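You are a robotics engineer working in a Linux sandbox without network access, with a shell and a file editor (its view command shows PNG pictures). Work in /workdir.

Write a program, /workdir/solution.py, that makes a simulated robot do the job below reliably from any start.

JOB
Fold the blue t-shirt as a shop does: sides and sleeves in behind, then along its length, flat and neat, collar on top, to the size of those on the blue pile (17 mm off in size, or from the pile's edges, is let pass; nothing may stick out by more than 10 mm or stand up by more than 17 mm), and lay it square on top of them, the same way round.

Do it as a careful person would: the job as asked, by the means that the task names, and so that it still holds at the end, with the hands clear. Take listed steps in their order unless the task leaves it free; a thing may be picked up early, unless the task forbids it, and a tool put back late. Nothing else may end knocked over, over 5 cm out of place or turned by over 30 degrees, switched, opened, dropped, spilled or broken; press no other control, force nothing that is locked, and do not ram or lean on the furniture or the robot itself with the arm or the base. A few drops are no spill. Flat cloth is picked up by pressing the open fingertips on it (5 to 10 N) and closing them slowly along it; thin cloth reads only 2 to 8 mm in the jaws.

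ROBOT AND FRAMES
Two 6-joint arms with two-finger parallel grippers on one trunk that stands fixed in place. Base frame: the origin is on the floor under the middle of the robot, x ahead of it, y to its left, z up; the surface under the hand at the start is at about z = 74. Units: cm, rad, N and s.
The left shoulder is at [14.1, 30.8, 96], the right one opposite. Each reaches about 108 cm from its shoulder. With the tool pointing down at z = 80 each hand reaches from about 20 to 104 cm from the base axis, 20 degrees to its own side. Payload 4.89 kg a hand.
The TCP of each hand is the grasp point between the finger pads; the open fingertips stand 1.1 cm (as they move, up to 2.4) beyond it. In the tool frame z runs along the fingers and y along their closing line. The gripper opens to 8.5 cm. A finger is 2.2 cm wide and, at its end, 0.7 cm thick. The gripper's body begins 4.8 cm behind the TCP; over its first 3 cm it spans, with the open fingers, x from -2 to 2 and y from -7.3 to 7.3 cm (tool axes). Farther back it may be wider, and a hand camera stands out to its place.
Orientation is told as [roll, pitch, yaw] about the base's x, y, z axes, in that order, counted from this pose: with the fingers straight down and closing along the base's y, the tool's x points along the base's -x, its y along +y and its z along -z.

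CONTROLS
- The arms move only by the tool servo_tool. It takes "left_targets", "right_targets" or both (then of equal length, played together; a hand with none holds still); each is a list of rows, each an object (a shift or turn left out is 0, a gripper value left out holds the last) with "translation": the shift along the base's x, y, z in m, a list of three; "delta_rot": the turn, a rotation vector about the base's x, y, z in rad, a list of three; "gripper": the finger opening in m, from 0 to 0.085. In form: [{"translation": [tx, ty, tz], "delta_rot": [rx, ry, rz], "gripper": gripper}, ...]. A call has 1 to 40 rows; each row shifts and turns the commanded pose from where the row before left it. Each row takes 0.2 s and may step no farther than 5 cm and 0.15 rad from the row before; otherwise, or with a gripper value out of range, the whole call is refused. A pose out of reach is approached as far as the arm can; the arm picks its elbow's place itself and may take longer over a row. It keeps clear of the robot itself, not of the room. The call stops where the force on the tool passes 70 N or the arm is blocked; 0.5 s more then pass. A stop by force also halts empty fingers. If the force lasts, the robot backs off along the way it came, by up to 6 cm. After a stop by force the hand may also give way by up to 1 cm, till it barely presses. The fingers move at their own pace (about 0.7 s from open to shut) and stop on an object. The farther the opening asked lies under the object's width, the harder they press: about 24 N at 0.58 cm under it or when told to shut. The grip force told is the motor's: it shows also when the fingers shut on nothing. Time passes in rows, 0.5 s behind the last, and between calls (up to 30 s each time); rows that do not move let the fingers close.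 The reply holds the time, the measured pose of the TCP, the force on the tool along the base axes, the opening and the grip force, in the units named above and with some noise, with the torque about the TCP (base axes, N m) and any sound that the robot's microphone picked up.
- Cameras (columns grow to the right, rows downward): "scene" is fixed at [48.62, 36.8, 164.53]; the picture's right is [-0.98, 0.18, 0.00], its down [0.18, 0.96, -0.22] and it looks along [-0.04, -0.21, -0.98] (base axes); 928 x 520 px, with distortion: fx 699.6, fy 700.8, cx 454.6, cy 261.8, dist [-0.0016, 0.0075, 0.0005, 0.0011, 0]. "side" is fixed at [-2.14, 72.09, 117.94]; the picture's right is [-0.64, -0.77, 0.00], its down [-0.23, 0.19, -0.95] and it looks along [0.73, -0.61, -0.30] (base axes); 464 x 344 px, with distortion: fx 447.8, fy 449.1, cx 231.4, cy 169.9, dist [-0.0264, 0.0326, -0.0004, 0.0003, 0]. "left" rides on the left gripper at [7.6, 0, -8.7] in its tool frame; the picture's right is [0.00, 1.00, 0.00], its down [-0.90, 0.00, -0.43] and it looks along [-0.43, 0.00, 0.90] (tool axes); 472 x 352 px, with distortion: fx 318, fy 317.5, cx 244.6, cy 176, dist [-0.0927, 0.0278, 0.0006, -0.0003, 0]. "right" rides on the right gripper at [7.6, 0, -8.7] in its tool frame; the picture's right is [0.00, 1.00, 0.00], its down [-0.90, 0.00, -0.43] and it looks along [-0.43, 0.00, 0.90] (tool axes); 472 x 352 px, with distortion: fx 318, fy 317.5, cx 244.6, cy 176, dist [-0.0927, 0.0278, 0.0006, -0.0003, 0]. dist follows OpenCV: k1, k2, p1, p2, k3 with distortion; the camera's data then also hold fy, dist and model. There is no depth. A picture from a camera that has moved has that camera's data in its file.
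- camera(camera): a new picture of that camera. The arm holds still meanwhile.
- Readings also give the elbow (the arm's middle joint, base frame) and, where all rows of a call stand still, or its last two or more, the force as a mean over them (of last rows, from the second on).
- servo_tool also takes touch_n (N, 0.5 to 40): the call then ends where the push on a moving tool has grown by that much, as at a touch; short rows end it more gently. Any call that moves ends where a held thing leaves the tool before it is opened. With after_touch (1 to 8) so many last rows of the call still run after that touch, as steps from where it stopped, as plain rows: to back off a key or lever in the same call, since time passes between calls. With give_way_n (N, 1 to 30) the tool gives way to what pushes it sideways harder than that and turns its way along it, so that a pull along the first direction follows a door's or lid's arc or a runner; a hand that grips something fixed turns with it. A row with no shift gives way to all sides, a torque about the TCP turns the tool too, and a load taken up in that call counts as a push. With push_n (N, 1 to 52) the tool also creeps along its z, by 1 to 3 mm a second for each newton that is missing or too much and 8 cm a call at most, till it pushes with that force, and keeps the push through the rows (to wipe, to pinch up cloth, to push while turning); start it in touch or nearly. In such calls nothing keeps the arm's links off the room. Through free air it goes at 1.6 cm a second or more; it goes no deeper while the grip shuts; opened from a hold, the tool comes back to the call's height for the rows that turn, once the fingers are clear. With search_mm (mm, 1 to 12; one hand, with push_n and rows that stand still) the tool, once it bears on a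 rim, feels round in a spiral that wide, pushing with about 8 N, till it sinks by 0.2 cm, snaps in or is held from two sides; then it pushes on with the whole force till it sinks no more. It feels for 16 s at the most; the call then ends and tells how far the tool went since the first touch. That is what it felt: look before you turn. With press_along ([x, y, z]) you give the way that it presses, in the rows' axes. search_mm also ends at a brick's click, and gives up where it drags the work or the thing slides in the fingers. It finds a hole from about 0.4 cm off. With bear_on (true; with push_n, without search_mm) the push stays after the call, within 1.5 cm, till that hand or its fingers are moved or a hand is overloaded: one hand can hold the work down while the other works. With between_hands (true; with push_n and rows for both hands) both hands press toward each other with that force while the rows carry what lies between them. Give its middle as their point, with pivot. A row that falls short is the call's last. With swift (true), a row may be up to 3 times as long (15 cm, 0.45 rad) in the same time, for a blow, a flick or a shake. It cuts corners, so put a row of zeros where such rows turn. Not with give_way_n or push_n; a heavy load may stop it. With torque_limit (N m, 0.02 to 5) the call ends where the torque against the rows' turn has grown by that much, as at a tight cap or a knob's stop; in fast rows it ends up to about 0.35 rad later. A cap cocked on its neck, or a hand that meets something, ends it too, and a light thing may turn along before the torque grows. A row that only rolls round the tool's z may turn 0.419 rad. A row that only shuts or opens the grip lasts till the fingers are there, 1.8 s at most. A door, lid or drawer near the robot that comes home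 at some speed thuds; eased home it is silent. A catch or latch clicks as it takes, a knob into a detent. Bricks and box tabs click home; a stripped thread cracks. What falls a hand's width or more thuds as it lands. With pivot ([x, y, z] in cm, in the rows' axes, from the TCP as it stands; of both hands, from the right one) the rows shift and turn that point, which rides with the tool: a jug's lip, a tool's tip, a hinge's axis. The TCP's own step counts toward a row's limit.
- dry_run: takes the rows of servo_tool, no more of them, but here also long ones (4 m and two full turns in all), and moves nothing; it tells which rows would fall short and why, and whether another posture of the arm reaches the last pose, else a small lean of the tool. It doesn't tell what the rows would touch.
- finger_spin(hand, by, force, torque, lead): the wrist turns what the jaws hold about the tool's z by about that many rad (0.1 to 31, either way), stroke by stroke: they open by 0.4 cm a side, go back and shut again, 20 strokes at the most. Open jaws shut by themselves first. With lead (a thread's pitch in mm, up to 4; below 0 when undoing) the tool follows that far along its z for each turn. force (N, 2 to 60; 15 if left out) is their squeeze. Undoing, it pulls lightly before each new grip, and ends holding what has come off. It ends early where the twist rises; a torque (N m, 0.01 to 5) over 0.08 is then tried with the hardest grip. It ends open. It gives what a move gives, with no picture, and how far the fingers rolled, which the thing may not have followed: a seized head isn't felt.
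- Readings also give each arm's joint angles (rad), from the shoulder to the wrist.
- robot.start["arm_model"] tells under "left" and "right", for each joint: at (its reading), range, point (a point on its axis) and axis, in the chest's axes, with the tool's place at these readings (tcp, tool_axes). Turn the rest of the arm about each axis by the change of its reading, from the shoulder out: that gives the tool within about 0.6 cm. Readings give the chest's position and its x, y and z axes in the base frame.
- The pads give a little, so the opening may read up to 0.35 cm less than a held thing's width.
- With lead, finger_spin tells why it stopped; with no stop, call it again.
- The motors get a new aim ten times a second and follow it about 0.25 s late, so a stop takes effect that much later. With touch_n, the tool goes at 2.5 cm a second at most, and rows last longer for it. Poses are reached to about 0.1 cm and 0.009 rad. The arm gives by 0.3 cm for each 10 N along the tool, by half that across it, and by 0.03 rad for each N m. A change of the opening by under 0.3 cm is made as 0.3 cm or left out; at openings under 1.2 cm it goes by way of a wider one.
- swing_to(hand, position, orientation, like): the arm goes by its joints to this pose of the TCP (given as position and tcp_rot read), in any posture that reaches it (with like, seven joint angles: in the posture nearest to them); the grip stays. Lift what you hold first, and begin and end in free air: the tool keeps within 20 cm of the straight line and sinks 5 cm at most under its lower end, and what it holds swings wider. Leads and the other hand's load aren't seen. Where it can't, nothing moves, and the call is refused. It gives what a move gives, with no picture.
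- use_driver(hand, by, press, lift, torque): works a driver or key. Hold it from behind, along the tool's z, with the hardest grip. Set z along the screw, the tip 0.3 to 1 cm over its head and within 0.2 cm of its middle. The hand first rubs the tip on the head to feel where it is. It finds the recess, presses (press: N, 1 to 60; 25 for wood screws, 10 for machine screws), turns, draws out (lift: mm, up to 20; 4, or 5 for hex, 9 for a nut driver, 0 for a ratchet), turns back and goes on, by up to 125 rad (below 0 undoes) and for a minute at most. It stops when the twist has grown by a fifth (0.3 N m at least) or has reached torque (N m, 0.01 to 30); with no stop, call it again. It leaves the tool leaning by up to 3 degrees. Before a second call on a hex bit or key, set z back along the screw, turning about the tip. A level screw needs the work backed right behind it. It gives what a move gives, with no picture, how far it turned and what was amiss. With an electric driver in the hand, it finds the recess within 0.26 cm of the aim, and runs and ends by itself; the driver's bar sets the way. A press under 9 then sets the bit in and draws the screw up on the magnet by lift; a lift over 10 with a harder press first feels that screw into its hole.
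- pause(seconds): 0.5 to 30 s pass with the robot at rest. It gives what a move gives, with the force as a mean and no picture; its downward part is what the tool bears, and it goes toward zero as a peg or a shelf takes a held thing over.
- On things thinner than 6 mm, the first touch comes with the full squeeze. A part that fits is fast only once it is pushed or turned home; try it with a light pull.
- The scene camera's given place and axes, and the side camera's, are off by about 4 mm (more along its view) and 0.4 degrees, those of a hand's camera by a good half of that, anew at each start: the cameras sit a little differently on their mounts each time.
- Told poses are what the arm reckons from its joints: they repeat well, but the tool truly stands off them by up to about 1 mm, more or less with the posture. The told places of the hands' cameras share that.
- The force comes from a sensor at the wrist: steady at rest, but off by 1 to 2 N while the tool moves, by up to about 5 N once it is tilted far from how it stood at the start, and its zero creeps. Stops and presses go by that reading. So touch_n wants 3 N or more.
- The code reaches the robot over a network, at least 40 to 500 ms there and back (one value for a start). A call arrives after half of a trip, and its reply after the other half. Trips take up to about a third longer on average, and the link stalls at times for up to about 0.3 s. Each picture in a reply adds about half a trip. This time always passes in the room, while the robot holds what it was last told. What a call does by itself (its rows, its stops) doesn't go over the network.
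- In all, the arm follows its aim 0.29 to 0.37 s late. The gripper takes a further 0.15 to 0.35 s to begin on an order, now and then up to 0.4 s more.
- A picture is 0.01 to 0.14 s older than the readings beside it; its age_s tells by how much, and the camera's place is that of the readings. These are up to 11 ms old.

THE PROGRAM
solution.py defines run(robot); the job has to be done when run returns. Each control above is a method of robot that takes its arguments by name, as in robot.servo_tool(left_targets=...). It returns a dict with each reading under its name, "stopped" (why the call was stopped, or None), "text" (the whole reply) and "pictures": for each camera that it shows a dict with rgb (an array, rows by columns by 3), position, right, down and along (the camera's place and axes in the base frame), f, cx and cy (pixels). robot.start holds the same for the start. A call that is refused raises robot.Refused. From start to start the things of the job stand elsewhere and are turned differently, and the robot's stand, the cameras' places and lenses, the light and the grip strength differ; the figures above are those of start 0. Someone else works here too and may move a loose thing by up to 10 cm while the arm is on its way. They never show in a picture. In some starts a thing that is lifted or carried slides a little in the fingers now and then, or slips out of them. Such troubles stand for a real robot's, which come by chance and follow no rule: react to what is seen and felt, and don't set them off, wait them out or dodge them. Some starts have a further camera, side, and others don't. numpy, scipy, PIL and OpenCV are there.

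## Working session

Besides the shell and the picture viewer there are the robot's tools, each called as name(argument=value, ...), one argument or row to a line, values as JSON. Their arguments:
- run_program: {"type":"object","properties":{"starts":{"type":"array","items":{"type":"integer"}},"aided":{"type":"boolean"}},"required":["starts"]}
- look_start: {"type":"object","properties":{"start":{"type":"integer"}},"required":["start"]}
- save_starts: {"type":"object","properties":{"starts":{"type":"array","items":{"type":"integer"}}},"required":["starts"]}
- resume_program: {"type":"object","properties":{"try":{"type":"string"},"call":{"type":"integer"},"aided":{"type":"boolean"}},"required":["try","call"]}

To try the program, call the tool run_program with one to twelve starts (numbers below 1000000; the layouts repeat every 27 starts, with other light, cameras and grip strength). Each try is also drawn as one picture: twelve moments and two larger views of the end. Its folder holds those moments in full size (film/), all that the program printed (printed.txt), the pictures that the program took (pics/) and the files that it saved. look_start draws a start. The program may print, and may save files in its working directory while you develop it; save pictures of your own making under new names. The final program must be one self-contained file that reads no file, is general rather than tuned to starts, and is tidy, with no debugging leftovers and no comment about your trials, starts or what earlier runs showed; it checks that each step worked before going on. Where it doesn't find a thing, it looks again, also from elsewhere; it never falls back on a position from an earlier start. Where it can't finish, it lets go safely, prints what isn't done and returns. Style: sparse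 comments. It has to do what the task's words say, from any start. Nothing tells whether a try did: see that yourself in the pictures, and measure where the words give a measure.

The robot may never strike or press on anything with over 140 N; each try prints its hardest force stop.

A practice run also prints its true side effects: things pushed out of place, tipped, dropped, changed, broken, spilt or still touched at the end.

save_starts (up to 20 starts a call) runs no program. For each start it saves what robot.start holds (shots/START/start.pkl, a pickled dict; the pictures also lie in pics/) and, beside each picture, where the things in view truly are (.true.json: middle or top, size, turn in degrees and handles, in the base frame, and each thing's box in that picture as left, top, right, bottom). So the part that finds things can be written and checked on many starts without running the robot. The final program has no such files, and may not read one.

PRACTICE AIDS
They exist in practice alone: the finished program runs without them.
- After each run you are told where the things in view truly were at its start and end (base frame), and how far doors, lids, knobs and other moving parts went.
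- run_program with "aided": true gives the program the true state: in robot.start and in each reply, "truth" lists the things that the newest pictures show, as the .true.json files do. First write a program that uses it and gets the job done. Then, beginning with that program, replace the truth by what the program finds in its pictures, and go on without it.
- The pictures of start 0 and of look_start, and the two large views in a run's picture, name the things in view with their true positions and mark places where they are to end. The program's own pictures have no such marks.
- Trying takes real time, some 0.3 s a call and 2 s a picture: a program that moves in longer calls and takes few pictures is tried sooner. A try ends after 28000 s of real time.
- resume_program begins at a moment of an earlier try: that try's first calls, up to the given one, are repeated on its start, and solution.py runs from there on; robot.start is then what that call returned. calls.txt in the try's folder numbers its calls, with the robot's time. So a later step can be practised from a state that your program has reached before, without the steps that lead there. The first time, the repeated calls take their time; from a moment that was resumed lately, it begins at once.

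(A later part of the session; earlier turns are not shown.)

View /workdir/tmp/s1.png

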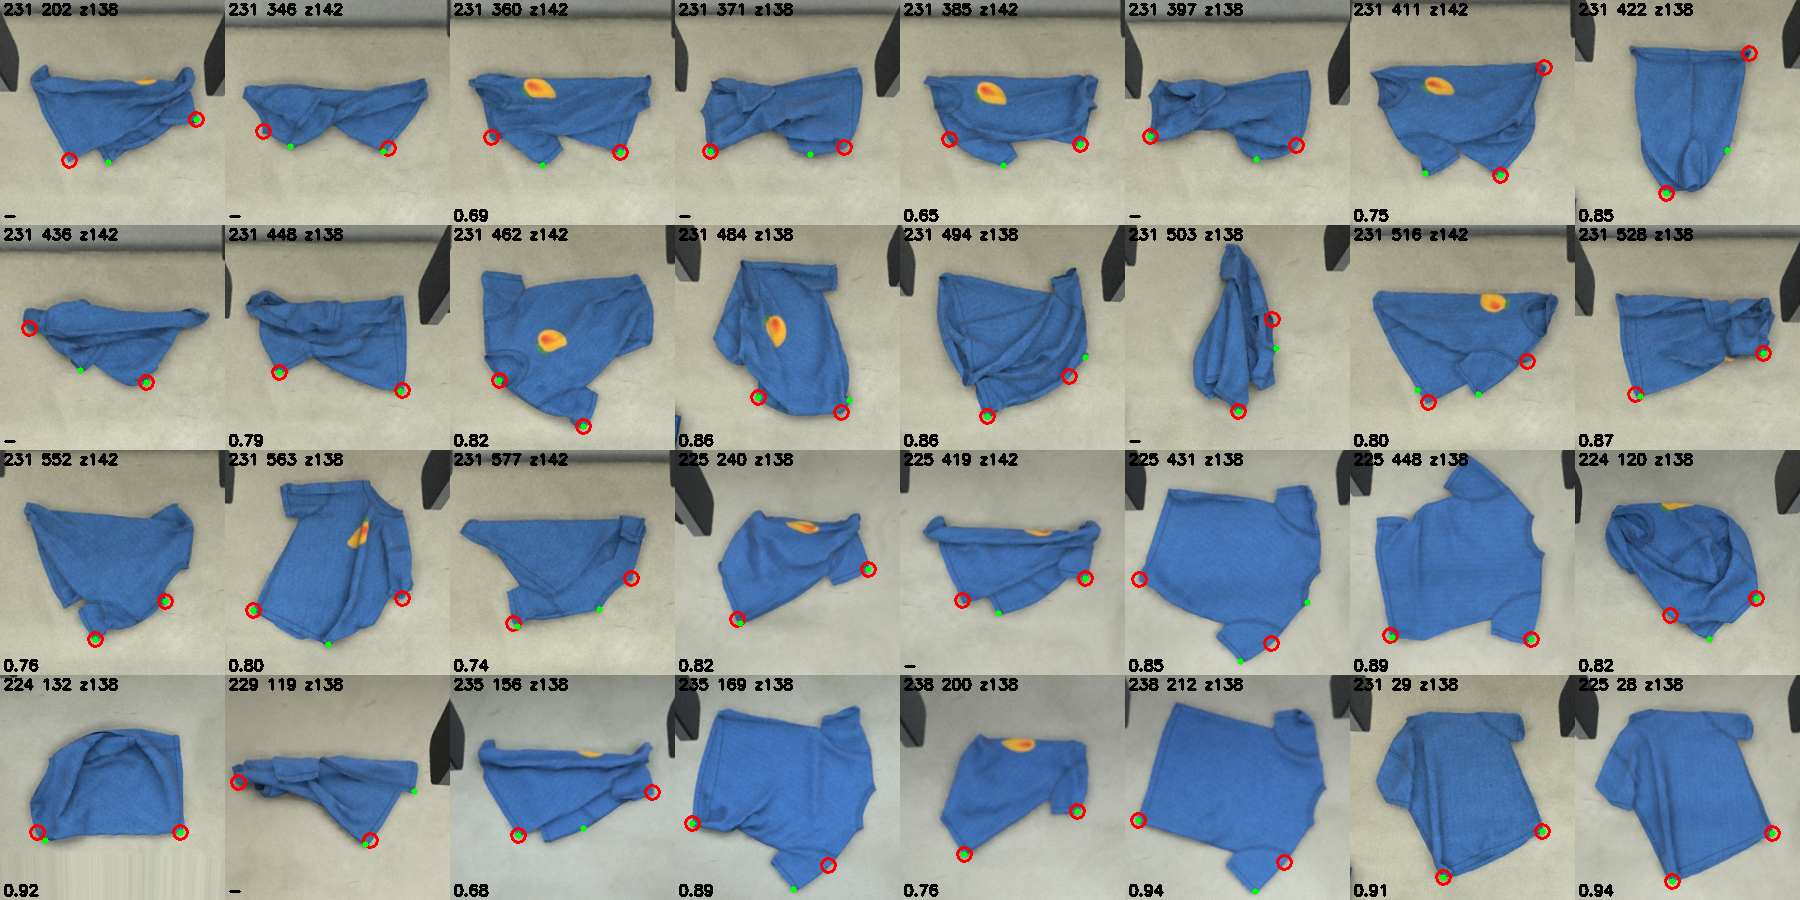

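```bash
cd /workdir; wc -l src/*.py; cat src/c_job.py
```

```text
  325 src/a_rig.py
  186 src/b_sight.py
  760 src/c_job.py
   83 src/dev.py
  108 src/mock.py
   34 src/stereo.py
   21 src/uview.py
   20 src/v1.py
   18 src/v2.py
   75 src/view.py
 1630 total


SHIRT_LENGTH = 42.5
HEM_WIDTH = 30.8
BODY_WIDTH = 32.2
ATTEMPTS = 4

# Drawing the folded shirt onto the pile widens it, turns it and shifts its upper half; these make up for that.
SIDE_ALLOWANCE = -0.45
LENGTH_ALLOWANCE = 1.8
SKEW = 1.0
DRAG_TURN = 0.085
DRAG_LAG = 2.35
DRAG_OPENING = 5.5


def stances(across, twists=(0.0,)):
    """(cost, R) for tools that close about along across, upright or leant about that line."""
    for twist, lean, half in itertools.product(twists, np.arange(-4, 5), (0, np.pi)):
        yaw = wrap(bearing(across) - np.pi / 2 + twist + half)
        yield abs(twist) + 0.25 * abs(lean) + 0.08 * abs(yaw), spin(UP, yaw) @ DOWN @ spin([0, 1, 0], 0.16 * lean)


def pinch_job(xy, inward, opening, level=0.0):
    """Ways that pinch the cloth at xy, that far above the table, and lift it."""
    job = []
    for cost, R in stances(inward, (0, 0.3, -0.3, 0.6, -0.6, 0.9, -0.9, 1.25, -1.25, 1.57)):
        poses = footing(xy, R, opening), footing(xy, R), footing(xy, R)
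        job.append((cost, [(p + (level + lift) * UP, R) for (p, _), lift in zip(poses, (0, 0, 7))]))
    return job


def fold_job(edge, inward, beyond, drift, twists, land, bite, opening, scoop, wipe):
    """Ways that pinch the cloth's edge, take it over a crease that far in and stroke it down."""
    grip, arm = edge + bite * inward, beyond - bite
    axis = cross(at(inward, 0), -UP)
    job = []
    for (cost, upright), last in itertools.product(stances(inward, twists), (0.5, 0.2, -0.1)):
        closing = upright[:2, 1] * np.sign(upright[:2, 1] @ inward)
        R = spin(cross(at(closing, 0), UP), scoop) @ upright
        floor = TABLE + 1.1 * abs(upright[2, 0])
        way = [footing(grip - (opening / 2 - 1.5 * scoop) * closing, R, opening), footing(grip - 0.15 * closing, R)]
        for s in np.linspace(0, 1, 7)[1:]:
            cos = np.cos(np.pi * s)
            xy = grip + arm * (1 - cos * (0.75 + 0.25 * abs(cos))) * inward + min(2 * s, 1) * drift
            z = floor + 0.8 * arm * np.sin(np.pi * s) + land * s
            way.append(tip_pose(at(xy, z), spin(axis, s * (last + scoop)) @ R))
        R = spin(axis, min(last, 0)) @ upright
        way += [tip_pose(at(xy + d * inward, floor + z), R)
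                for d, z in ((0, wipe), (bite + 1.5, wipe), (bite + 2.5, 6))]
        job.append((cost + 2 * (0.5 - last), way))
    return job


def widths(patch, shirt, rows):
    return patch.extent(shirt, 0, 1, rows) + patch.extent(shirt, 0, -1, rows)


def sleeves_out(patch, shirt):
    return [patch.extent(shirt, 0, side, np.arange(26, 34)).max() > 0.4 * SHIRT_LENGTH for side in (1, -1)]


def lies_flat(patch, shirt, slack):
    """Tells whether the shirt lies on its front with its full width, its shoulders and its sleeves out."""
    missing = BODY_WIDTH - widths(patch, shirt, np.arange(2, 21))
    shoulders = patch.extent(shirt, 1, 1, [-12, -7.5, -4, 4, 7.5, 12]) / SHIRT_LENGTH
    sleeves = [patch.extent(shirt, 0, side, np.arange(26, 34)).max() for side in (1, -1)]  #D
    log("flat?", missing[::3], shirt.length, shoulders, np.array(sleeves), patch.area)  #D
    return (patch.motif is None and abs(shirt.along[0]) > 0.96 and shirt.length > SHIRT_LENGTH - 1.0 - slack / 2
            and abs(missing).mean() < 0.55 + slack and abs(missing).max() < 1.1 + slack
            and all(sleeves_out(patch, shirt)) and (shoulders > [0.85, 0.89, 0.94, 0.94, 0.89, 0.85]).all())


def likely_hem(patch, trail):
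    """(fit, box) of the end most like a hem; the edge that the shirt was just laid by counts only if it fits well."""
    hems = patch.hems() if patch.area > 0.35 * SHIRT_LENGTH ** 2 else []
    hems = [(fit, hem) for fit, hem in hems if fit > 0.92 or trail is None or hem.along @ trail < 0.9]
    return max(hems, key=lambda end: end[0] - 0.01 * abs(end[1].width - HEM_WIDTH), default=(0, None))


def loose_corners(patch, trail):
    """Two corners of a shirt that was laid down trailing that way, at the end that hung free."""
    if trail is not None:
        tips = patch.tips()
        free = tips[tips @ trail > (tips @ trail).min() + 6]
        for among, angles in ((free, (0.8, -0.8)), (tips, (0, 1.75))):
            corners = [among[(among @ heading(bearing(trail) + angle)).argmax()] for angle in angles]
            if norm(corners[0] - corners[1]) > 20:
                return corners
    return patch.ends()


class Folder:
    def __init__(self, robot):
        self.rig = Rig(robot)
        self.edge = self.pile = self.spot = self.seen_at = self.trail = None
        self.plain = {}
        self.misses = 0
        self.slack = 0.0
        self.on_pile = False

    # Looking

    def plan(self, hand, middle, z, hide_pile=True, pic=None, **size):
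        rig = self.rig
        pic = pic or rig.picture(hand)
        blocks = finger_blocks(rig.pose(hand), rig.opening(hand))
        if hide_pile and self.pile:
            blocks.append(np.array([at(xy, h) for xy in self.pile.corners(1.2) for h in (TABLE, self.pile.top)]))
        plan = Plan(pic, unhidden(pic, blocks), middle, z, self.plain.get(hand), **size)
        self.plain[hand] = plan.plain
        return plan

    def viewpoint(self, hand, target, height, ahead=AHEAD):
        """(how far it stands back, pose) of the nearest view from above that the hand can take."""
        home = unit(self.rig.arm[hand].base[:2] - target)
        aim = at(target + 0.12 * height * ahead, TABLE)
        for back in sorted(np.arange(-20, 70, 2.0), key=abs):
            p, R = camera_pose(at(target + back * home, TABLE + height), aim, ahead)
            if all(self.rig.balls(hand, (p + d * at(-home, 1), R)) is not None for d in (-1, 1)):
                return abs(back), (p, R)
        return np.inf, self.rig.home(hand)

    def hover(self, target, height, ahead):
        """Sets a hand over a place, to look down on it, while the other keeps out of the way; gives the hand."""
        views = {hand: self.viewpoint(hand, target, height, ahead) for hand in HANDS}
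        hand = min(HANDS, key=lambda h: views[h][0] - 0.1 * SIDE[h] * (target[1] + 12))
        self.rig.travel({hand: views[hand][1], OTHER[hand]: self.rig.home(OTHER[hand], target[1])}, grip=OPEN)
        return hand

    def look(self, target, height, z, ahead=AHEAD, **options):
        return self.plan(self.hover(target, height, ahead), target, z, **options)

    def find(self, guess, height, z, what="shirt", **options):
        """The patch of cloth nearest to guess, looked at again from elsewhere till all of it shows."""
        for rise, shift in ((0, (0, 0)), (4, (0, 0)), (10, (4, -6)), (16, (-4, 8))):
            patches = self.look(guess + shift, min(height + rise, 72), z, **options).patches()
            if patches:
                patch = min(patches, key=lambda p: norm(p.middle - guess))
                if patch.whole:
                    return patch
                guess = patch.middle
        if not patches:
            raise Trouble(f"the {what} is not to be seen")
        return patch

    def shirt(self, height=62.0, z=0.4):
        patch = self.find(self.seen_at, height, TABLE + z)
        self.seen_at = patch.middle
        return patch

    def survey(self):
        """Finds the table's near edge, the pile and the loose shirt, and picks the spot to work on."""
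        things, edges = [], []
        for out, left, right in ((0, 50, -10), (34, 50, -10), (22, 85, 20), (22, 5, -60)):
            x = max(38.0, self.edge + out) if self.edge else 38.0 + out / 2
            places = {"left": np.array([x, left]), "right": np.array([x, right])}
            self.rig.travel({hand: self.viewpoint(hand, places[hand], 62.0)[1] for hand in HANDS}, grip=OPEN)
            for hand in HANDS:
                pic = self.rig.picture(hand)
                edges.append(self.plan(hand, places[hand] + [12, 0], TABLE, pic=pic, half=48, cell=0.4).near_edge())
                things += self.plan(hand, places[hand] + [12, 0], TABLE + 4, pic=pic, half=56, cell=0.3).patches()
            log("survey", np.array(edges), [(np.round(t.middle).tolist(), int(t.area), bool(t.whole), t.motif is not None, round(float(t.squareness), 2)) for t in things])  #D
            if max(edges)[0] > 0.1:
                self.edge = max(edges)[1]
                self.rig.wall = self.edge + FREE_DEPTH
            pile = max((t for t in things if t.motif is not None), key=lambda t: t.squareness + t.whole, default=None)
            loose = [t for t in things if pile and norm(t.middle - pile.middle) > 17]
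            if self.edge and loose:
                self.seen_at = max(loose, key=lambda t: t.area).middle
                self.measure_pile(pile.middle)
                y = min(0.0, self.pile.corners()[:, 1].min() - 29)
                clear_of_arms = 18 + np.sqrt(max(29 ** 2 - max(30 - abs(y), 0) ** 2, 16 ** 2))
                self.spot = np.array([max(np.clip(46, self.edge + 2.5, self.edge + 9), clear_of_arms), y])
                log("edge, spot", self.edge, self.spot)  #D
                return
        raise Trouble("the table, the pile and the shirt were not all found")

    def measure_pile(self, guess):
        """Measures the pile's top shirt; its height comes from two views of its motif."""
        def view(target, height, z, **options):
            patch = self.find(target, height, z, "pile", hide_pile=False, **options)
            if patch.motif is None:
                raise Trouble("the pile's top shirt doesn't show")
            return patch

        if self.pile is None:
            aside = self.look(guess + [0, -16], 50.0, TABLE + 5, hide_pile=False).patches()
            above = view(guess, 50.0, TABLE + 5)
            aside = [p for p in aside if p.motif is not None and norm(p.motif - above.motif) < 6]
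            if not aside:
                raise Trouble("the pile's height can't be told")
            top = crossing(above, aside[0])[2] + 0.7
            box = above.box(above.middle - above.motif)
        else:
            top, box = self.pile.top, self.pile
        for _ in range(3):
            patch = view(box.middle, top - TABLE + 34, top - 1.7, ahead=box.along if box.along[0] > 0 else -box.along)
            before, box = box, patch.box(patch.middle - patch.motif)
            if norm(box.middle - before.middle) < 3:
                break
        box.top = top
        self.pile = box
        self.rig.pile = Box(box.middle, box.along, box.width + 1.5, box.length + 1.5, top)
        log("pile", box.middle, np.degrees(bearing(box.along)), box.width, box.length, top, box.local(patch.motif))  #D

    def bump(self, box):
        """How far the highest part of the folded shirt on box stands over the rest, and its place in the box."""
        rig = self.rig
        ahead = box.along * np.sign(box.along[0])
        hand = self.hover(box.middle, box.top - TABLE + 33, ahead)
        p, R = rig.pose(hand)
        views = []
        for forth, aside in ((0, 0), (-3, 5), (2, 6), (2, -6), (-3, -5)):
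            pose = p + at(forth * ahead + aside * perp(ahead), 0), R
            if rig.balls(hand, pose) is not None and rig.move({hand: [pose] * 2}):
                pic = rig.picture(hand)
                views.append((pic, unhidden(pic, finger_blocks(rig.pose(hand), OPEN))))
        if len(views) < 2:
            raise Trouble("the folded shirt can't be seen from enough sides")
        u, v, z = relief(views, box)
        log("bump", z.max() - np.median(z), np.median(z) - box.top, u[z.argmax()], v[z.argmax()], len(views))  #D
        return z.max() - np.median(z), np.array([u[z.argmax()], v[z.argmax()]])

    def unmoved(self, patch, hand, xy):
        """Tells whether the cloth under the hand still lies as it did in patch."""
        plan = self.plan(hand, xy, patch.plan.z, half=10)
        near = plan.seen & (norm(plan.xy - xy) < 5.5)
        changed = (plan.cloth != (patch.plan.sample(patch.mask, plan.xy) > 0.5))[near]
        log("changed", float(changed.mean()) if changed.size else None, changed.size)  #D
        return changed.sum() <= 0.3 * changed.size

    # Handling

    def press(self, ways, opening, patch, push):
        """Sets the open fingertips on the first pose of each way; gives the rows that bring the push to that force.

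        Gives None if the cloth no longer lies as it did in patch."""
        rig = self.rig
        others = {OTHER[h]: rig.park(h, way) for h, way in ways.items()}
        rig.travel({**others, **{h: (way[0][0] + 6 * UP, way[0][1]) for h, way in ways.items()}}, grip=opening)
        hand, way = next(iter(ways.items()))
        if patch and not self.unmoved(patch, hand, way[1][0][:2]):
            return self.press(ways, opening, None, push) if norm(self.shirt().middle - patch.middle) < 1.2 else None
        zero = {h: rig.push(h) for h in ways}
        rig.move({h: [(way[0][0] + d * UP, way[0][1]) for d in (1.0, 0.12)] for h, way in ways.items()}, speed=2.5)
        return {h: [nudge(np.clip(0.035 * (rig.push(h) - zero[h] - push), -0.25, 0.8) * UP)] for h in ways}

    def grasp(self, ways, opening, patch=None, push=6.5, least=0.08):
        """Presses the open fingertips on the first pose of each way and shuts them on the way to the second."""
        rows = self.press(ways, opening, patch, push)
        if rows is None:
            return False
        openings = np.linspace(opening, 0, 6)
        for h, ((p, R), (q, _), *_) in ways.items():
            tips = np.linspace(p + tip_length(opening) * R[:, 2], q + tip_length(0) * R[:, 2], 6)
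            shifts = np.diff(tips - tip_length(openings)[:, None] * R[:, 2], axis=0)
            rows[h] += [*(nudge(d, gripper=w / 100) for d, w in zip(shifts, openings[1:])), nudge(0)]
        self.rig.servo(rows)
        if all(self.rig.holds(h, least) for h in ways):
            return True
        self.let_go(ways, opening)
        return False

    def let_go(self, hands, opening=4.0):
        poses = {h: self.rig.pose(h) for h in hands}
        ways = {h: [(p + lift * UP, R) for lift in (0.1, 0.2, 0.3, 0.4, 6)] for h, (p, R) in poses.items()}
        self.rig.move(ways, grip=opening)

    def set_down(self):
        """Lowers what the hands still hold, drawing it out along the table, and lets it go."""
        rig = self.rig
        poses = {h: rig.pose(h) for h in HANDS if rig.opening(h) < 2.5}
        self.trail = None
        if poses and self.spot is not None:
            x, _, z = np.mean([p for p, _ in poses.values()], 0)
            near, drop = self.spot[0], max(z - self.pile.top - 4, 0)
            end = np.clip(x + 0.8 * drop * np.sign(near + 21 - x), near, max(x, near + 36)) if drop else x
            rig.move({h: [rig.reaching(h, p + [end - x, 0, -drop], R)] for h, (p, R) in poses.items()})
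            self.let_go(poses)

    def carry(self, ways, speed, **options):
< truncated lines 295-504 >
..., 34.7, 0.5)
        out = np.minimum(patch.extent(shirt, 0, side, sleeve), patch.extent(shirt, 0, side, sleeve + 1.4))
        rows = np.array([2.0, sleeve[(out + 0.35 * sleeve).argmax()]])
        for attempt in range(5):
            beyond = patch.extent(shirt, 0, side, rows) - creases
            log("beyond", side, beyond, rows)  #D
            if beyond.max() < 3:
                return patch
            opening = 2.8 + 0.7 * attempt
            ways = self.rig.choose([
                fold_job(shirt.place(side * (crease + b), v), -side * shirt.across, b, drift * shirt.along,
                         twists=(0, 0.25, -0.25, 0.5, -0.5), land=1.3, bite=1.8 + 0.4 * attempt, opening=opening,
                         scoop=0.1, wipe=wipe)
                for v, crease, b, drift in zip(rows, creases, beyond, (-0.35, 0.35)) if b >= 3])
            if ways is None:
                raise Trouble("the hands can't reach the shirt's side")
            self.fold(ways, patch, opening, 3.0)
            patch = self.in_place(patch, shirt, -side)
        raise Trouble("a side of the shirt could not be folded in")

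    def fold_sides(self, patch, shirt):
        """Folds the left side in, then the right one, so that the strip narrows a little toward the hem."""
        half = self.pile.width / 2 + SIDE_ALLOWANCE
        patch = self.fold_side(patch, shirt, 1, half + np.array([-0.1, 0.5]), wipe=1.35)
        rows = np.linspace(0.07, 0.82, 30) * SHIRT_LENGTH
        slope, shift = np.polyfit(rows, patch.extent(shirt, 0, 1, rows) - half + 0.1, 1)
        log("first crease", slope, shift)  #D
        shirt = Box(shirt.place(shift, 0), shirt.along + slope * shirt.across)
        patch = self.fold_side(patch, shirt, -1, half - np.array([1.15, 0.05]), wipe=1.9)
        strip = patch.box(shirt.along)
        rows = np.linspace(-15, 15, 7)
        log("widths", widths(patch, strip, rows))  #D
        if abs(widths(patch, strip, rows) - 2 * half - 0.04 * rows).max() > 1.7 + self.slack:
            raise Trouble("the sides were not folded in evenly")
        return patch, strip

    def fold_length(self, patch, strip):
        """Folds the collar's half over the hem's; gives the patch and box of the folded shirt."""
        for _ in range(5):
            log("strip", strip.middle, np.degrees(bearing(strip.along)), strip.width, strip.length)  #D
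            crease = max(strip.length, SHIRT_LENGTH + 0.4) - strip.length / 2 - self.pile.length - LENGTH_ALLOWANCE
            jobs = []
            for side in (1, -1):
                u = side * (min(patch.extent(strip, 0, side, strip.length / 2 - 6), strip.width / 2) - 1.8)
                v = patch.extent(strip, 1, 1, u)
                outward = side * np.sign(strip.across[1]) * np.array([0, 0.25, 0.5])
                jobs.append(fold_job(strip.place(u, v), -strip.along, v - crease, (0.35 * side + SKEW) * strip.across,
                                     twists=outward, land=2.2, bite=4.0, opening=5.2, scoop=0.15, wipe=2.2))
            ways = self.rig.choose(jobs)
            if ways is None:
                self.shove(patch)
            elif self.fold(ways, patch, 5.2, 4.0):
                self.seen_at = strip.place(0, crease - self.pile.length / 2)
                patch, box = self.folded()
                if self.bump(box)[0] > 2.1 + self.slack:
                    raise Trouble("the folded shirt isn't flat")
                return patch, box
            patch = self.shirt(58.0)
            strip = patch.box(strip.along)
        raise Trouble("the shirt could not be folded along its length")

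    def folded(self, slack=0.0):
        """Looks at the folded shirt and checks its size and shape; gives its patch and box."""
        patch = self.shirt(42.0, 1.4)
        if patch.motif is None:
            raise Trouble("the folded shirt doesn't show its front")
        box = patch.box(patch.middle - patch.motif)
        beyond = (abs(box.local(patch.outline)) - [box.width / 2, box.length / 2]).max()
        log("package", box.middle, np.degrees(bearing(box.along)), box.width, box.length, box.local(patch.motif), patch.squareness, beyond)  #D
        off = max(abs(box.width + 0.4 - self.pile.width), abs(box.length - 0.4 - self.pile.length))
        slack += self.slack
        if off > 1.3 + slack or beyond > 0.75 + slack or patch.squareness < 0.865 - 0.04 * slack:
            raise Trouble("the folded shirt isn't of the pile's size and shape")
        return patch, box

    # Stacking

    def drag_job(self, box):
        """Ways that pinch the middle of the edge that faces the pile and draw the shirt onto the pile."""
        pile, u = self.goal(), box.width / 2 - 3.5
        grip, end = box.place(u, 0.2), pile.place(u + DRAG_LAG, -0.1)
        there = unit(end - grip)
        tips = [at(grip + 0.5 * there, TABLE + 4), at(grip + 3.5 * there, pile.top + 2.3),
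                at(grip + 8.5 * there, pile.top + 6.2), at(end - 3.4 * there, pile.top + 6.2),
                at(end - 0.9 * there, pile.top + 3.1), at(end, pile.top + 1.6)]
        roll = spin(at(pile.across, 0), -0.15)
        job = []
        for tilt, side, lean in itertools.product(np.arange(0.2, 0.65, 0.1), (1, -1), np.arange(-3, 4) * 0.16):
            R, S = (pointing(at(lean * b.along - np.tan(t) * b.across, -1), bearing(b.across) + side * np.pi / 2)
                    for b, t in ((box, tilt), (pile, min(tilt, 0.35))))
            way = [footing(grip + (DRAG_OPENING / 2 * np.cos(tilt) - 0.5) * box.across, R, DRAG_OPENING),
                   footing(grip + 0.3 * box.across, R)]
            way += map(tip_pose, tips, (R, roll @ R, roll @ R, roll @ S, roll @ S, S))
            way += [(way[-1][0] + at(d * pile.across, z), S) for d, z in ((-0.45, 0.25), (-0.4, 0.4), (1.5, 6))]
            job.append((abs(tilt - 0.5) + abs(lean) + 0.02 * abs(yaw_of(R)), way))
        return job

    def goal(self):
        """Where the shirt is aimed: on the pile, turned against the turn that it takes while it is drawn."""
        return Box(self.pile.middle, heading(bearing(self.pile.along) - DRAG_TURN), top=self.pile.top)

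    def stage(self, box):
        """How far to the right of the pile's middle the shirt must lie for a hand to draw it onto the pile."""
        goal = self.goal()
        for reach in (self.pile.width + box.width) / 2 + np.arange(7, 14, 0.5):
            places = [Box(goal.place(d - reach, 0), goal.along, box.width, box.length) for d in (-0.8, 0.8)]
            if all(self.rig.choose([self.drag_job(place)]) for place in places):
                return reach
        raise Trouble("there is no room to draw the shirt onto the pile")

    def line_up(self, patch, box):
        """Turns the folded shirt the pile's way round and slides it beside it; gives its patch, box and way on."""
        for _ in range(6):
            goal, reach = self.goal(), self.stage(box)
            u, v = goal.local(box.middle)
            turn = wrap(bearing(goal.along) - bearing(box.along))
            log("off stage", u + reach, v, turn, reach)  #D
            if abs(v) < 1.2 and abs(turn) < 0.05 and abs(u + reach) < 3:
                ways = self.rig.choose([self.drag_job(box)])
                if ways:
                    return patch, box, ways
            angle = np.arctan2(v, -u)
            first = np.sign(angle) * max(abs(angle) - np.arccos(min(reach / np.hypot(u, v), 1)), 0)
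            arc = np.linspace(first, 0, int(abs(first) / 0.2 + 1.8))
            path = [goal.place(-reach * np.cos(a), reach * np.sin(a)) for a in arc]
            there = path[0] - box.middle
            if abs(turn) > 0.6:
                path, there = [], unit(there) * np.clip(norm(there) - 5, 0, 16)
            self.slide(box, [*np.linspace(box.middle, box.middle + there, 6)[1:], *path[1:]], turn)
            if path:
                self.measure_pile(goal.middle)
            patch, box = self.folded(0.6)
        raise Trouble("the folded shirt could not be lined up with the pile")

    def smooth(self, box, place, by, line, opening=OPEN):
        """Presses lightly on the shirt on box with the fingers apart along line, and strokes it; in the box's axes."""
        rig = self.rig
        by, line = (box.place(*v) - box.middle for v in (by, line))
        ways = rig.choose([[(cost, [tip_pose(at(box.place(*place), box.top + z), R, opening) for z in (5.2, 1.3)])
                            for cost, R in stances(line)]])
        log("smooth", place, bool(ways))  #D
        for hand, way in (ways or {}).items():
            rig.travel({hand: way[0], OTHER[hand]: rig.park(hand, way)}, grip=opening)
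            rig.move({hand: way[1:]}, speed=0.3, touch_n=3)
            log("touch at", rig.pose(hand)[0][2] - tip_length(opening) - box.top, rig.push(hand))  #D
            rig.servo({hand: [nudge(at(by, 0) / 3)] * 3 + [nudge(UP), nudge(4 * UP)]})

    def pat(self, side):
        """Pats one side of the shirt flush with the pile, at its fold and at its shoulder."""
        rig, pile = self.rig, self.pile
        out, on = at(side * pile.across, 0), at(pile.along, 0)
        flush = at(pile.place(side * (pile.width / 2 + 1.4), -4.5), pile.top)
        tips = [flush + d * out + v * on + z * UP for d, v, z in ((4, 0, 5.5), (0, 0, 2), (0, 7.7, 2), (4, 7.7, 2))]
        ways = rig.choose([[(cost, [tip_pose(tip, R, OPEN) for tip in tips])
                            for cost, R in stances(pile.along) if R[2, 2] < -0.99]])
        log("pat", side, bool(ways))  #D
        for hand, way in (ways or {}).items():
            rig.travel({hand: way[0], OTHER[hand]: rig.park(hand, way)}, grip=OPEN)
            pat = [d * out for d in (0, -2, -1.2, -0.8, 0, 0, 4)]
            rig.servo({hand: [nudge(step) for step in [-3.25 * UP] * 2 + pat + [3.85 * on] * 2 + pat + [4 * UP] * 2]})

    def neaten(self):
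        """Strokes the sides and the pinched shoulder flat and pats the sides flush."""
        self.smooth(self.pile, (5.5, -3.2), by=(1.3, 0), line=(0, 1))
        self.smooth(self.pile, (-6.2, -4.0), by=(-1.0, 0), line=(0, 1))
        self.smooth(self.pile, (5.2, 3.0), by=(0, 1.8), line=(1, 0), opening=4.5)
        self.pat(1)
        self.pat(-1)

    def flatten(self):
        """Strokes down what stands up from the shirt on the pile; gives the height that is left."""
        height, place = self.bump(self.pile)
        for _ in range(4):
            if height < 0.85:
                break
            outward = 0, np.copysign(1.2, place[1])
            self.smooth(self.pile, np.clip(place, -7.6, 7.6), by=outward, line=(0, 1), opening=2.0)
            height, place = self.bump(self.pile)
        return height

    def stack(self, patch, box):
        """Draws the folded shirt onto the pile by a pinch through both its halves and neatens it there."""
        for least in (0.55, 0.5, 0.45, 0.3):
            patch, box, ways = self.line_up(patch, box)
            if self.grasp(ways, DRAG_OPENING, patch, push=5.0, least=least):
                break
            patch, box = self.folded(1.0)
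            self.smooth(box, (5.5, -3.0), by=(1.2, 0), line=(0, 1))
            patch, box = self.folded(0.6)
        else:
            raise Trouble("the folded shirt could not be pinched")
        self.on_pile = True
        self.carry({h: way[2:-3] for h, way in ways.items()}, 2.5)
        self.release(ways, 3.5)
        motif = box.local(patch.motif)
        if self.misfit(motif) > 3.2:
            raise Trouble("the shirt didn't land on the pile")
        self.neaten()
        if self.flatten() > 1.3 + self.slack / 2:
            raise Trouble("the shirt doesn't lie flat on the pile")
        if self.misfit(motif) > 1.7 + self.slack / 2:
            raise Trouble("the shirt doesn't lie square on the pile")

    def misfit(self, motif):
        """How far the shirt, whose motif lay at that place of its box, is off the pile's edges or size."""
        pile = self.pile
        patch = self.find(pile.middle, pile.top - TABLE + 36, pile.top + 1.6, hide_pile=False, ahead=pile.along)
        outline = pile.local(patch.outline)
        beyond = np.array([outline.max(0), -outline.min(0)]) - [pile.width / 2, pile.length / 2]
        box = patch.box(pile.along)  #D
        log("on pile", pile.local(box.middle), np.degrees(wrap(bearing(box.along) - bearing(pile.along))), box.width, box.length, patch.motif is not None and pile.local(patch.motif) - motif, beyond.T)  #D
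        if patch.motif is None:
            return np.inf
        return max(beyond.max(), beyond.sum(0).max() - 0.6, abs(pile.local(patch.motif) - motif).max() - 0.4)

    def take_off(self):
        """Draws the shirt off the pile to the free part of the table."""
        pile = self.pile
        for attempt in range(3):
            patches = self.look(pile.place(-14, 0), 54.0, TABLE + 1).patches(40)
            beside = [p for p in patches if norm(p.middle - pile.middle) < 38]
            if beside:
                patch = max(beside, key=lambda p: p.area)
                tip = patch.outline[norm(patch.outline - pile.middle).argmax()]
                job = pinch_job(tip + (2 + attempt) * patch.inward(tip), patch.inward(tip), 5.0)
            else:
                job = pinch_job(pile.place(4 + attempt - pile.width / 2, 0), pile.across, 5.0, pile.top - TABLE + 0.6)
            ways = self.rig.choose([job])
            log("take off", bool(beside), bool(ways))  #D
            if ways and self.grasp(ways, 5.0):
                (hand, way), = ways.items()
                self.seen_at = pile.middle + 55 * unit(self.spot + [12, -15] - pile.middle)
                self.carry({hand: [way[2], self.rig.reaching(hand, at(self.seen_at, pile.top + 8), way[2][1])]}, 3.5)
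                self.set_down()
                self.on_pile = False
                return self.measure_pile(pile.middle)
        raise Trouble("the shirt lies askew on the pile and can't be taken off")

    def work(self):
        """Does the job; what doesn't come out right is spread and folded anew."""
        self.survey()
        for attempt in range(ATTEMPTS):
            self.slack = 0.2 * attempt
            self.slack += DEV_SLACK  #D
            try:
                if self.on_pile:
                    self.take_off()
                patch, shirt = self.spread(afresh=attempt > 0)
                return self.stack(*self.fold_length(*self.fold_sides(patch, shirt)))
            except Trouble as trouble:
                log("again:", str(trouble))  #D
                if attempt == ATTEMPTS - 1:
                    raise
                print("Starting anew:", trouble)
                self.set_down()

    def withdraw(self):
        self.set_down()
        self.rig.travel({hand: self.rig.home(hand) for hand in HANDS})


def run(robot):
    folder = Folder(robot)
    for step in (folder.work, folder.withdraw):
        try:
            step()
        except Exception as trouble:
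            log("error", traceback.format_exc())  #D
            print("Not done:", trouble)
```

```bash
cd /workdir; sed -n 292,508p src/c_job.py
```

```text
    def fold(self, ways, patch, opening, speed):
        """Makes a fold; tells whether the cloth was there to be pinched."""
        if not self.grasp(ways, opening, patch):
            return False
        self.carry({h: way[2:-3] for h, way in ways.items()}, speed)
        self.release(ways)
        return True

    def slide(self, box, path, turn=0.0, thick=3.0):
        """Presses on cloth with open fingers and slides it, turning it by turn, with its middle along path."""
        rig = self.rig
        shares = np.cumsum(norm(np.diff([box.middle, *path], axis=0)) + 0.1)
        shares /= shares[-1]
        best = np.inf, None, None
        for hand, back, side, start in itertools.product(HANDS, (0, 3, 6), (0, 1), np.arange(-6, 7) * np.pi / 6):
            whole = turn - side * 2 * np.pi * np.sign(turn)
            over = 0.3 * np.clip(whole / 0.6, -1, 1)
            yaw = rig.arm[hand].swing(at(path[-1], 0), DOWN) + start - whole
            cost = 0.1 * back + 0.4 * abs(whole) + 0.03 * abs(start - whole / 2) - 0.004 * SIDE[hand] * path[-1][1]
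            way = []
            for xy, turned in zip([box.middle, *path, path[-1]], [0, *(whole + over) * shares, whole]):
                p = at(xy - back * heading(bearing(box.along) + turned), TABLE + 2.2)
                if cost >= best[0] or abs(yaw + turned - rig.arm[hand].swing(p, DOWN)) > 2.8:
                    break
                p, R = rig.reaching(hand, p, spin(UP, yaw + turned) @ DOWN)
                if rig.balls(hand, (p, R)) is None:
                    break
                cost += np.arccos(min(-R[2, 2], 1)) / len(path) + 4 * abs(R[2, 1])
                way.append((p, R))
            if len(way) == len(path) + 2 and cost < best[0] and rig.spares_other(hand, way):
                best = cost, hand, way
        _, hand, way = best
        if way is None:
            raise Trouble("the shirt can't be slid to its place")
        log("slide", hand, best[0], box.middle, np.array(path[-1]), turn)  #D
        p, R = way[0]
        rig.travel({hand: (at(p, TABLE + thick + 2), R), OTHER[hand]: rig.park(hand, way)}, grip=OPEN)
        rig.move({hand: [(at(p, TABLE + 0.5), R)]}, speed=0.4, touch_n=3)
        z = rig.pose(hand)[0][2]
        way = [(at(q, z), S) for q, S in way[1:-1] + way[-2:]]
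        rig.move({hand: way}, speed=3.0, push_n=4.0, press_along=[0, 0, -1])
        p, R = rig.pose(hand)
        rig.move({hand: [(p + 9 * UP, R)]})
        self.seen_at = np.array(path[-1])

    # Spreading

    def hang_and_lay(self, way, by_hem):
        """Lifts the shirt with both hands, draws it taut and lays it down with a sweep along way * x."""
        rig = self.rig
        held = {h: rig.pose(h) for h in HANDS}
        line = (held["left"][0] - held["right"][0])[:2]
        yaws = {h: np.clip(wrap(yaw_of(R) + np.pi / 2 - bearing(line)), -2.2, 2.2) for h, (_, R) in held.items()}
        near, y = self.spot
        length, widest = (SHIRT_LENGTH - 3.5, HEM_WIDTH + 0.4) if by_hem else (SHIRT_LENGTH - 4.5, 48)
        end = near + (2 if way < 0 else length + 4)
        begin, top = end - way * (length + 9), TABLE + length + 5
        dip = by_hem and way < 0

        def both(x, z, span, lean=0.0):
            keys = {}
            for h in HANDS:
                for back in np.arange(0, 30):
                    p = np.array([x + back * np.sign(60 - x), y + SIDE[h] * span / 2, z])
                    keys[h] = rig.reaching(h, p, pointing([lean, 0, -1], yaws[h]))
                    if rig.balls(h, keys[h]) is not None:
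                        break
            if abs(keys["left"][0][0] - keys["right"][0][0]) > 0.5:
                return both(max((key[0][0] for key in keys.values()), key=lambda k: abs(k - x)), z, span, lean)
            return keys

        def follow(*keys, speed=4.4, **options):
            self.carry({h: [key[h] for key in keys] for h in HANDS}, speed, **options)

        x = np.clip(near + 18 if dip else begin, 50, 78)
        follow({h: rig.reaching(h, p + 14 * UP, R) for h, (p, R) in held.items()}, both(x, top, norm(line)), speed=4.8)
        apart = {h: (at([p[0], y + SIDE[h] * widest / 2], p[2]), R) for h, (p, R) in zip(HANDS, map(rig.pose, HANDS))}
        follow(apart, speed=0.35, touch_n=3.5)
        span = norm(rig.pose("left")[0] - rig.pose("right")[0]) - 0.8
        log("span", span, way, by_hem)  #D
        keys = [both(x + 4, top - 5, span), both(begin - 2, top - 25, span, -0.1)] if dip else []
        follow(*keys, both(begin, top, span), both(begin + way * 4, top - 5, span),
               both(begin + way * (0.55 * length + 4), top - 5 - length / 2, span, -way * 0.2),
               both(end - way * 4, TABLE + 5, span, -way * 0.5), both(end, TABLE + 3, span, -way * 0.5))
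        if by_hem:
            keys = [both(end + way * d, TABLE + z, span) for d, z in ((-1.2, 3.2), (3, 3.2), (4, 9))]
            self.release({h: [key[h] for key in keys] for h in HANDS})
        else:
            rig.servo({h: [nudge(0, gripper=0.035), nudge(0), nudge(0)] for h in HANDS})
            rig.move({h: [key] for h, key in both(end + way * 3, TABLE + 9, span, -way * 0.5).items()})
        self.trail = -way * AHEAD

    def lay_by(self, patch, spots, by_hem=False):
        """Lays the shirt anew by two spots (place, way inward), front down if that shows; tells whether it did."""
        deeper = 0.9 * (self.misses % 4)
        ways = self.rig.choose([pinch_job(xy + deeper * inward, inward, 4.0) for xy, inward in spots])
        if ways is None:
            self.shove(patch)
            return False
        if not self.grasp(ways, 4.0, patch):
            self.misses += 1
            return False
        self.misses = 0
        left, right = (ways[h][1][0][:2] for h in HANDS)
        body_ahead = perp(left - right) @ (patch.middle - right) < 0
        self.seen_at = self.spot + [SHIRT_LENGTH / 2, 0]
        self.hang_and_lay(-1 if by_hem and body_ahead == (patch.motif is None) else 1, by_hem)
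        return True

    def dangle(self, patch, shirt):
        """Lifts a twisted shirt by its collar alone, so that it falls into shape, and draws it out again."""
        rig = self.rig
        tip = patch.outline[shirt.local(patch.outline)[:, 1].argmax()]
        inward = patch.inward(tip)
        ways = rig.choose([pinch_job(tip + (0.7 + 0.9 * (self.misses % 4)) * inward, inward, 4.0)])
        log("dangle", bool(ways))  #D
        if not (ways and self.grasp(ways, 4.0, patch)):
            self.misses += 1
            return False
        (hand, way), = ways.items()
        p, R = way[2]
        near, y = self.spot
        keys = [p + 8 * UP] + [np.array([near + x, y, TABLE + z]) for x, z in ((12, 48), (4, 48), (8, 42), (44, 4))]
        self.seen_at, self.trail = self.spot + [SHIRT_LENGTH / 2, 0], -AHEAD
        self.carry({hand: [rig.reaching(hand, key, pointing(-UP, yaw_of(R))) for key in keys]}, 4.4)
        self.let_go(ways)
        return True

    def shove(self, patch):
        """Slides the shirt toward the middle of the spot."""
        way = self.spot + [SHIRT_LENGTH / 2, 0] - patch.middle
        self.slide(Box(patch.middle, AHEAD), [patch.middle + unit(way) * np.clip(norm(way), 7, 22)], thick=8)

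    def stretch(self, patch, shirt):
        """Presses on both sides where the body is narrowest and draws them apart, which opens a pleat."""
        low, high = (widths(patch, shirt, np.arange(v, v + 9)).mean() for v in (3, 12))
        rows = np.array([7.0, 16.0]) + 5 * (high < low - 0.2)
        pull = np.clip(BODY_WIDTH - min(low, high), 0, 5) / 2 + 0.7
        jobs = []
        for side in (1, -1):
            a, b = (shirt.place(side * (patch.extent(shirt, 0, side, v) - 0.5), v) for v in rows)
            jobs.append([(cost, [footing((a + b) / 2 + d * side * shirt.across, R, OPEN) for d in (0, pull)])
                         for cost, R in stances(b - a)])
        ways = self.rig.choose(jobs)
        moves = ways and self.press(ways, OPEN, patch, 6.0)
        log("stretch", low, high, pull, bool(moves))  #D
        if moves:
            for h, ((p, _), (q, _)) in ways.items():
                moves[h] += [nudge((q - p) / 4)] * 4 + [nudge(0), nudge(UP), nudge(4 * UP)]
            self.rig.servo(moves)

    def spread(self, afresh):
        """Lays the shirt out flat on its front; gives its patch and box."""
        by_hem, stretched, self.misses = 0, False, 2 * afresh
        for attempt in range(24):
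            patch = self.shirt(50.0, 0.8) if attempt == 0 else self.shirt(64.0)
            fit, hem = likely_hem(patch, None if by_hem else self.trail)
            shirt = patch.spread(hem) if fit > 0.85 else None
            log("spread", attempt, patch.area, fit, patch.motif, patch.outline[:, 0].min() - self.edge)  #D
            placed = norm(patch.middle - self.spot - [SHIRT_LENGTH / 2, 0]) < 9 and (attempt > 0 or not afresh)
            if shirt and placed and lies_flat(patch, shirt, 0.3 * stretched + 0.1 * np.clip(attempt - 5, 0, 12)):
                return patch, shirt
            twisted = shirt and by_hem and not any(sleeves_out(patch, shirt))
            stretched = bool(shirt) and not (stretched or twisted) and 26 < shirt.width < BODY_WIDTH - 0.4
            try:
                if patch.outline[:, 0].min() < self.edge + 0.4:
                    self.shove(patch)
                    stretched = False
                elif stretched:
                    self.stretch(patch, shirt)
                elif twisted:
                    by_hem = 0 if self.dangle(patch, shirt) else by_hem
                elif fit > 0.8 and by_hem < (3 if fit > 0.92 else 1):
                    spots = [(patch.corner(hem, side) - 1.9 * side * hem.across, hem.along) for side in (1, -1)]
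                    by_hem += self.lay_by(patch, spots, True)
                else:
                    tips = loose_corners(patch, self.trail)
                    if self.lay_by(patch, [(tip + 0.7 * patch.inward(tip), patch.inward(tip)) for tip in tips]):
                        by_hem = 0
            except Trouble as trouble:
                log("trouble", str(trouble))  #D
                self.set_down()
                by_hem = 0
        raise RuntimeError("the shirt could not be spread")

    # Folding

    def in_place(self, patch, shirt, side):
        """Looks at the shirt again and checks that its hem and that side lie as they did in patch."""
        self.seen_at = shirt.place(0, SHIRT_LENGTH / 2)
        now = self.shirt(58.0)
        edges = [np.append(p.extent(shirt, 0, side, [4, 20]), p.extent(shirt, 1, -1, side * 5)) for p in (patch, now)]
        log("kept", edges[1] - edges[0])  #D
        if abs(edges[1] - edges[0]).max() > 2.2 + self.slack:
            raise Trouble("the shirt didn't stay in its place while it was folded")
        return now

    def fold_side(self, patch, shirt, side, creases, wipe):
        """Folds one side with its sleeve in, over a crease that far from the middle at the hem and at the sleeve."""
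        sleeve = np.arange(29.6, 34.7, 0.5)
        out = np.minimum(patch.extent(shirt, 0, side, sleeve), patch.extent(shirt, 0, side, sleeve + 1.4))
        rows = np.array([2.0, sleeve[(out + 0.35 * sleeve).argmax()]])
        for attempt in range(5):
            beyond = patch.extent(shirt, 0, side, rows) - creases
            log("beyond", side, beyond, rows)  #D
            if beyond.max() < 3:
                return patch
            opening = 2.8 + 0.7 * attempt
            ways = self.rig.choose([
                fold_job(shirt.place(side * (crease + b), v), -side * shirt.across, b, drift * shirt.along,
                         twists=(0, 0.25, -0.25, 0.5, -0.5), land=1.3, bite=1.8 + 0.4 * attempt, opening=opening,
                         scoop=0.1, wipe=wipe)
                for v, crease, b, drift in zip(rows, creases, beyond, (-0.35, 0.35)) if b >= 3])
            if ways is None:
                raise Trouble("the hands can't reach the shirt's side")
            self.fold(ways, patch, opening, 3.0)
```

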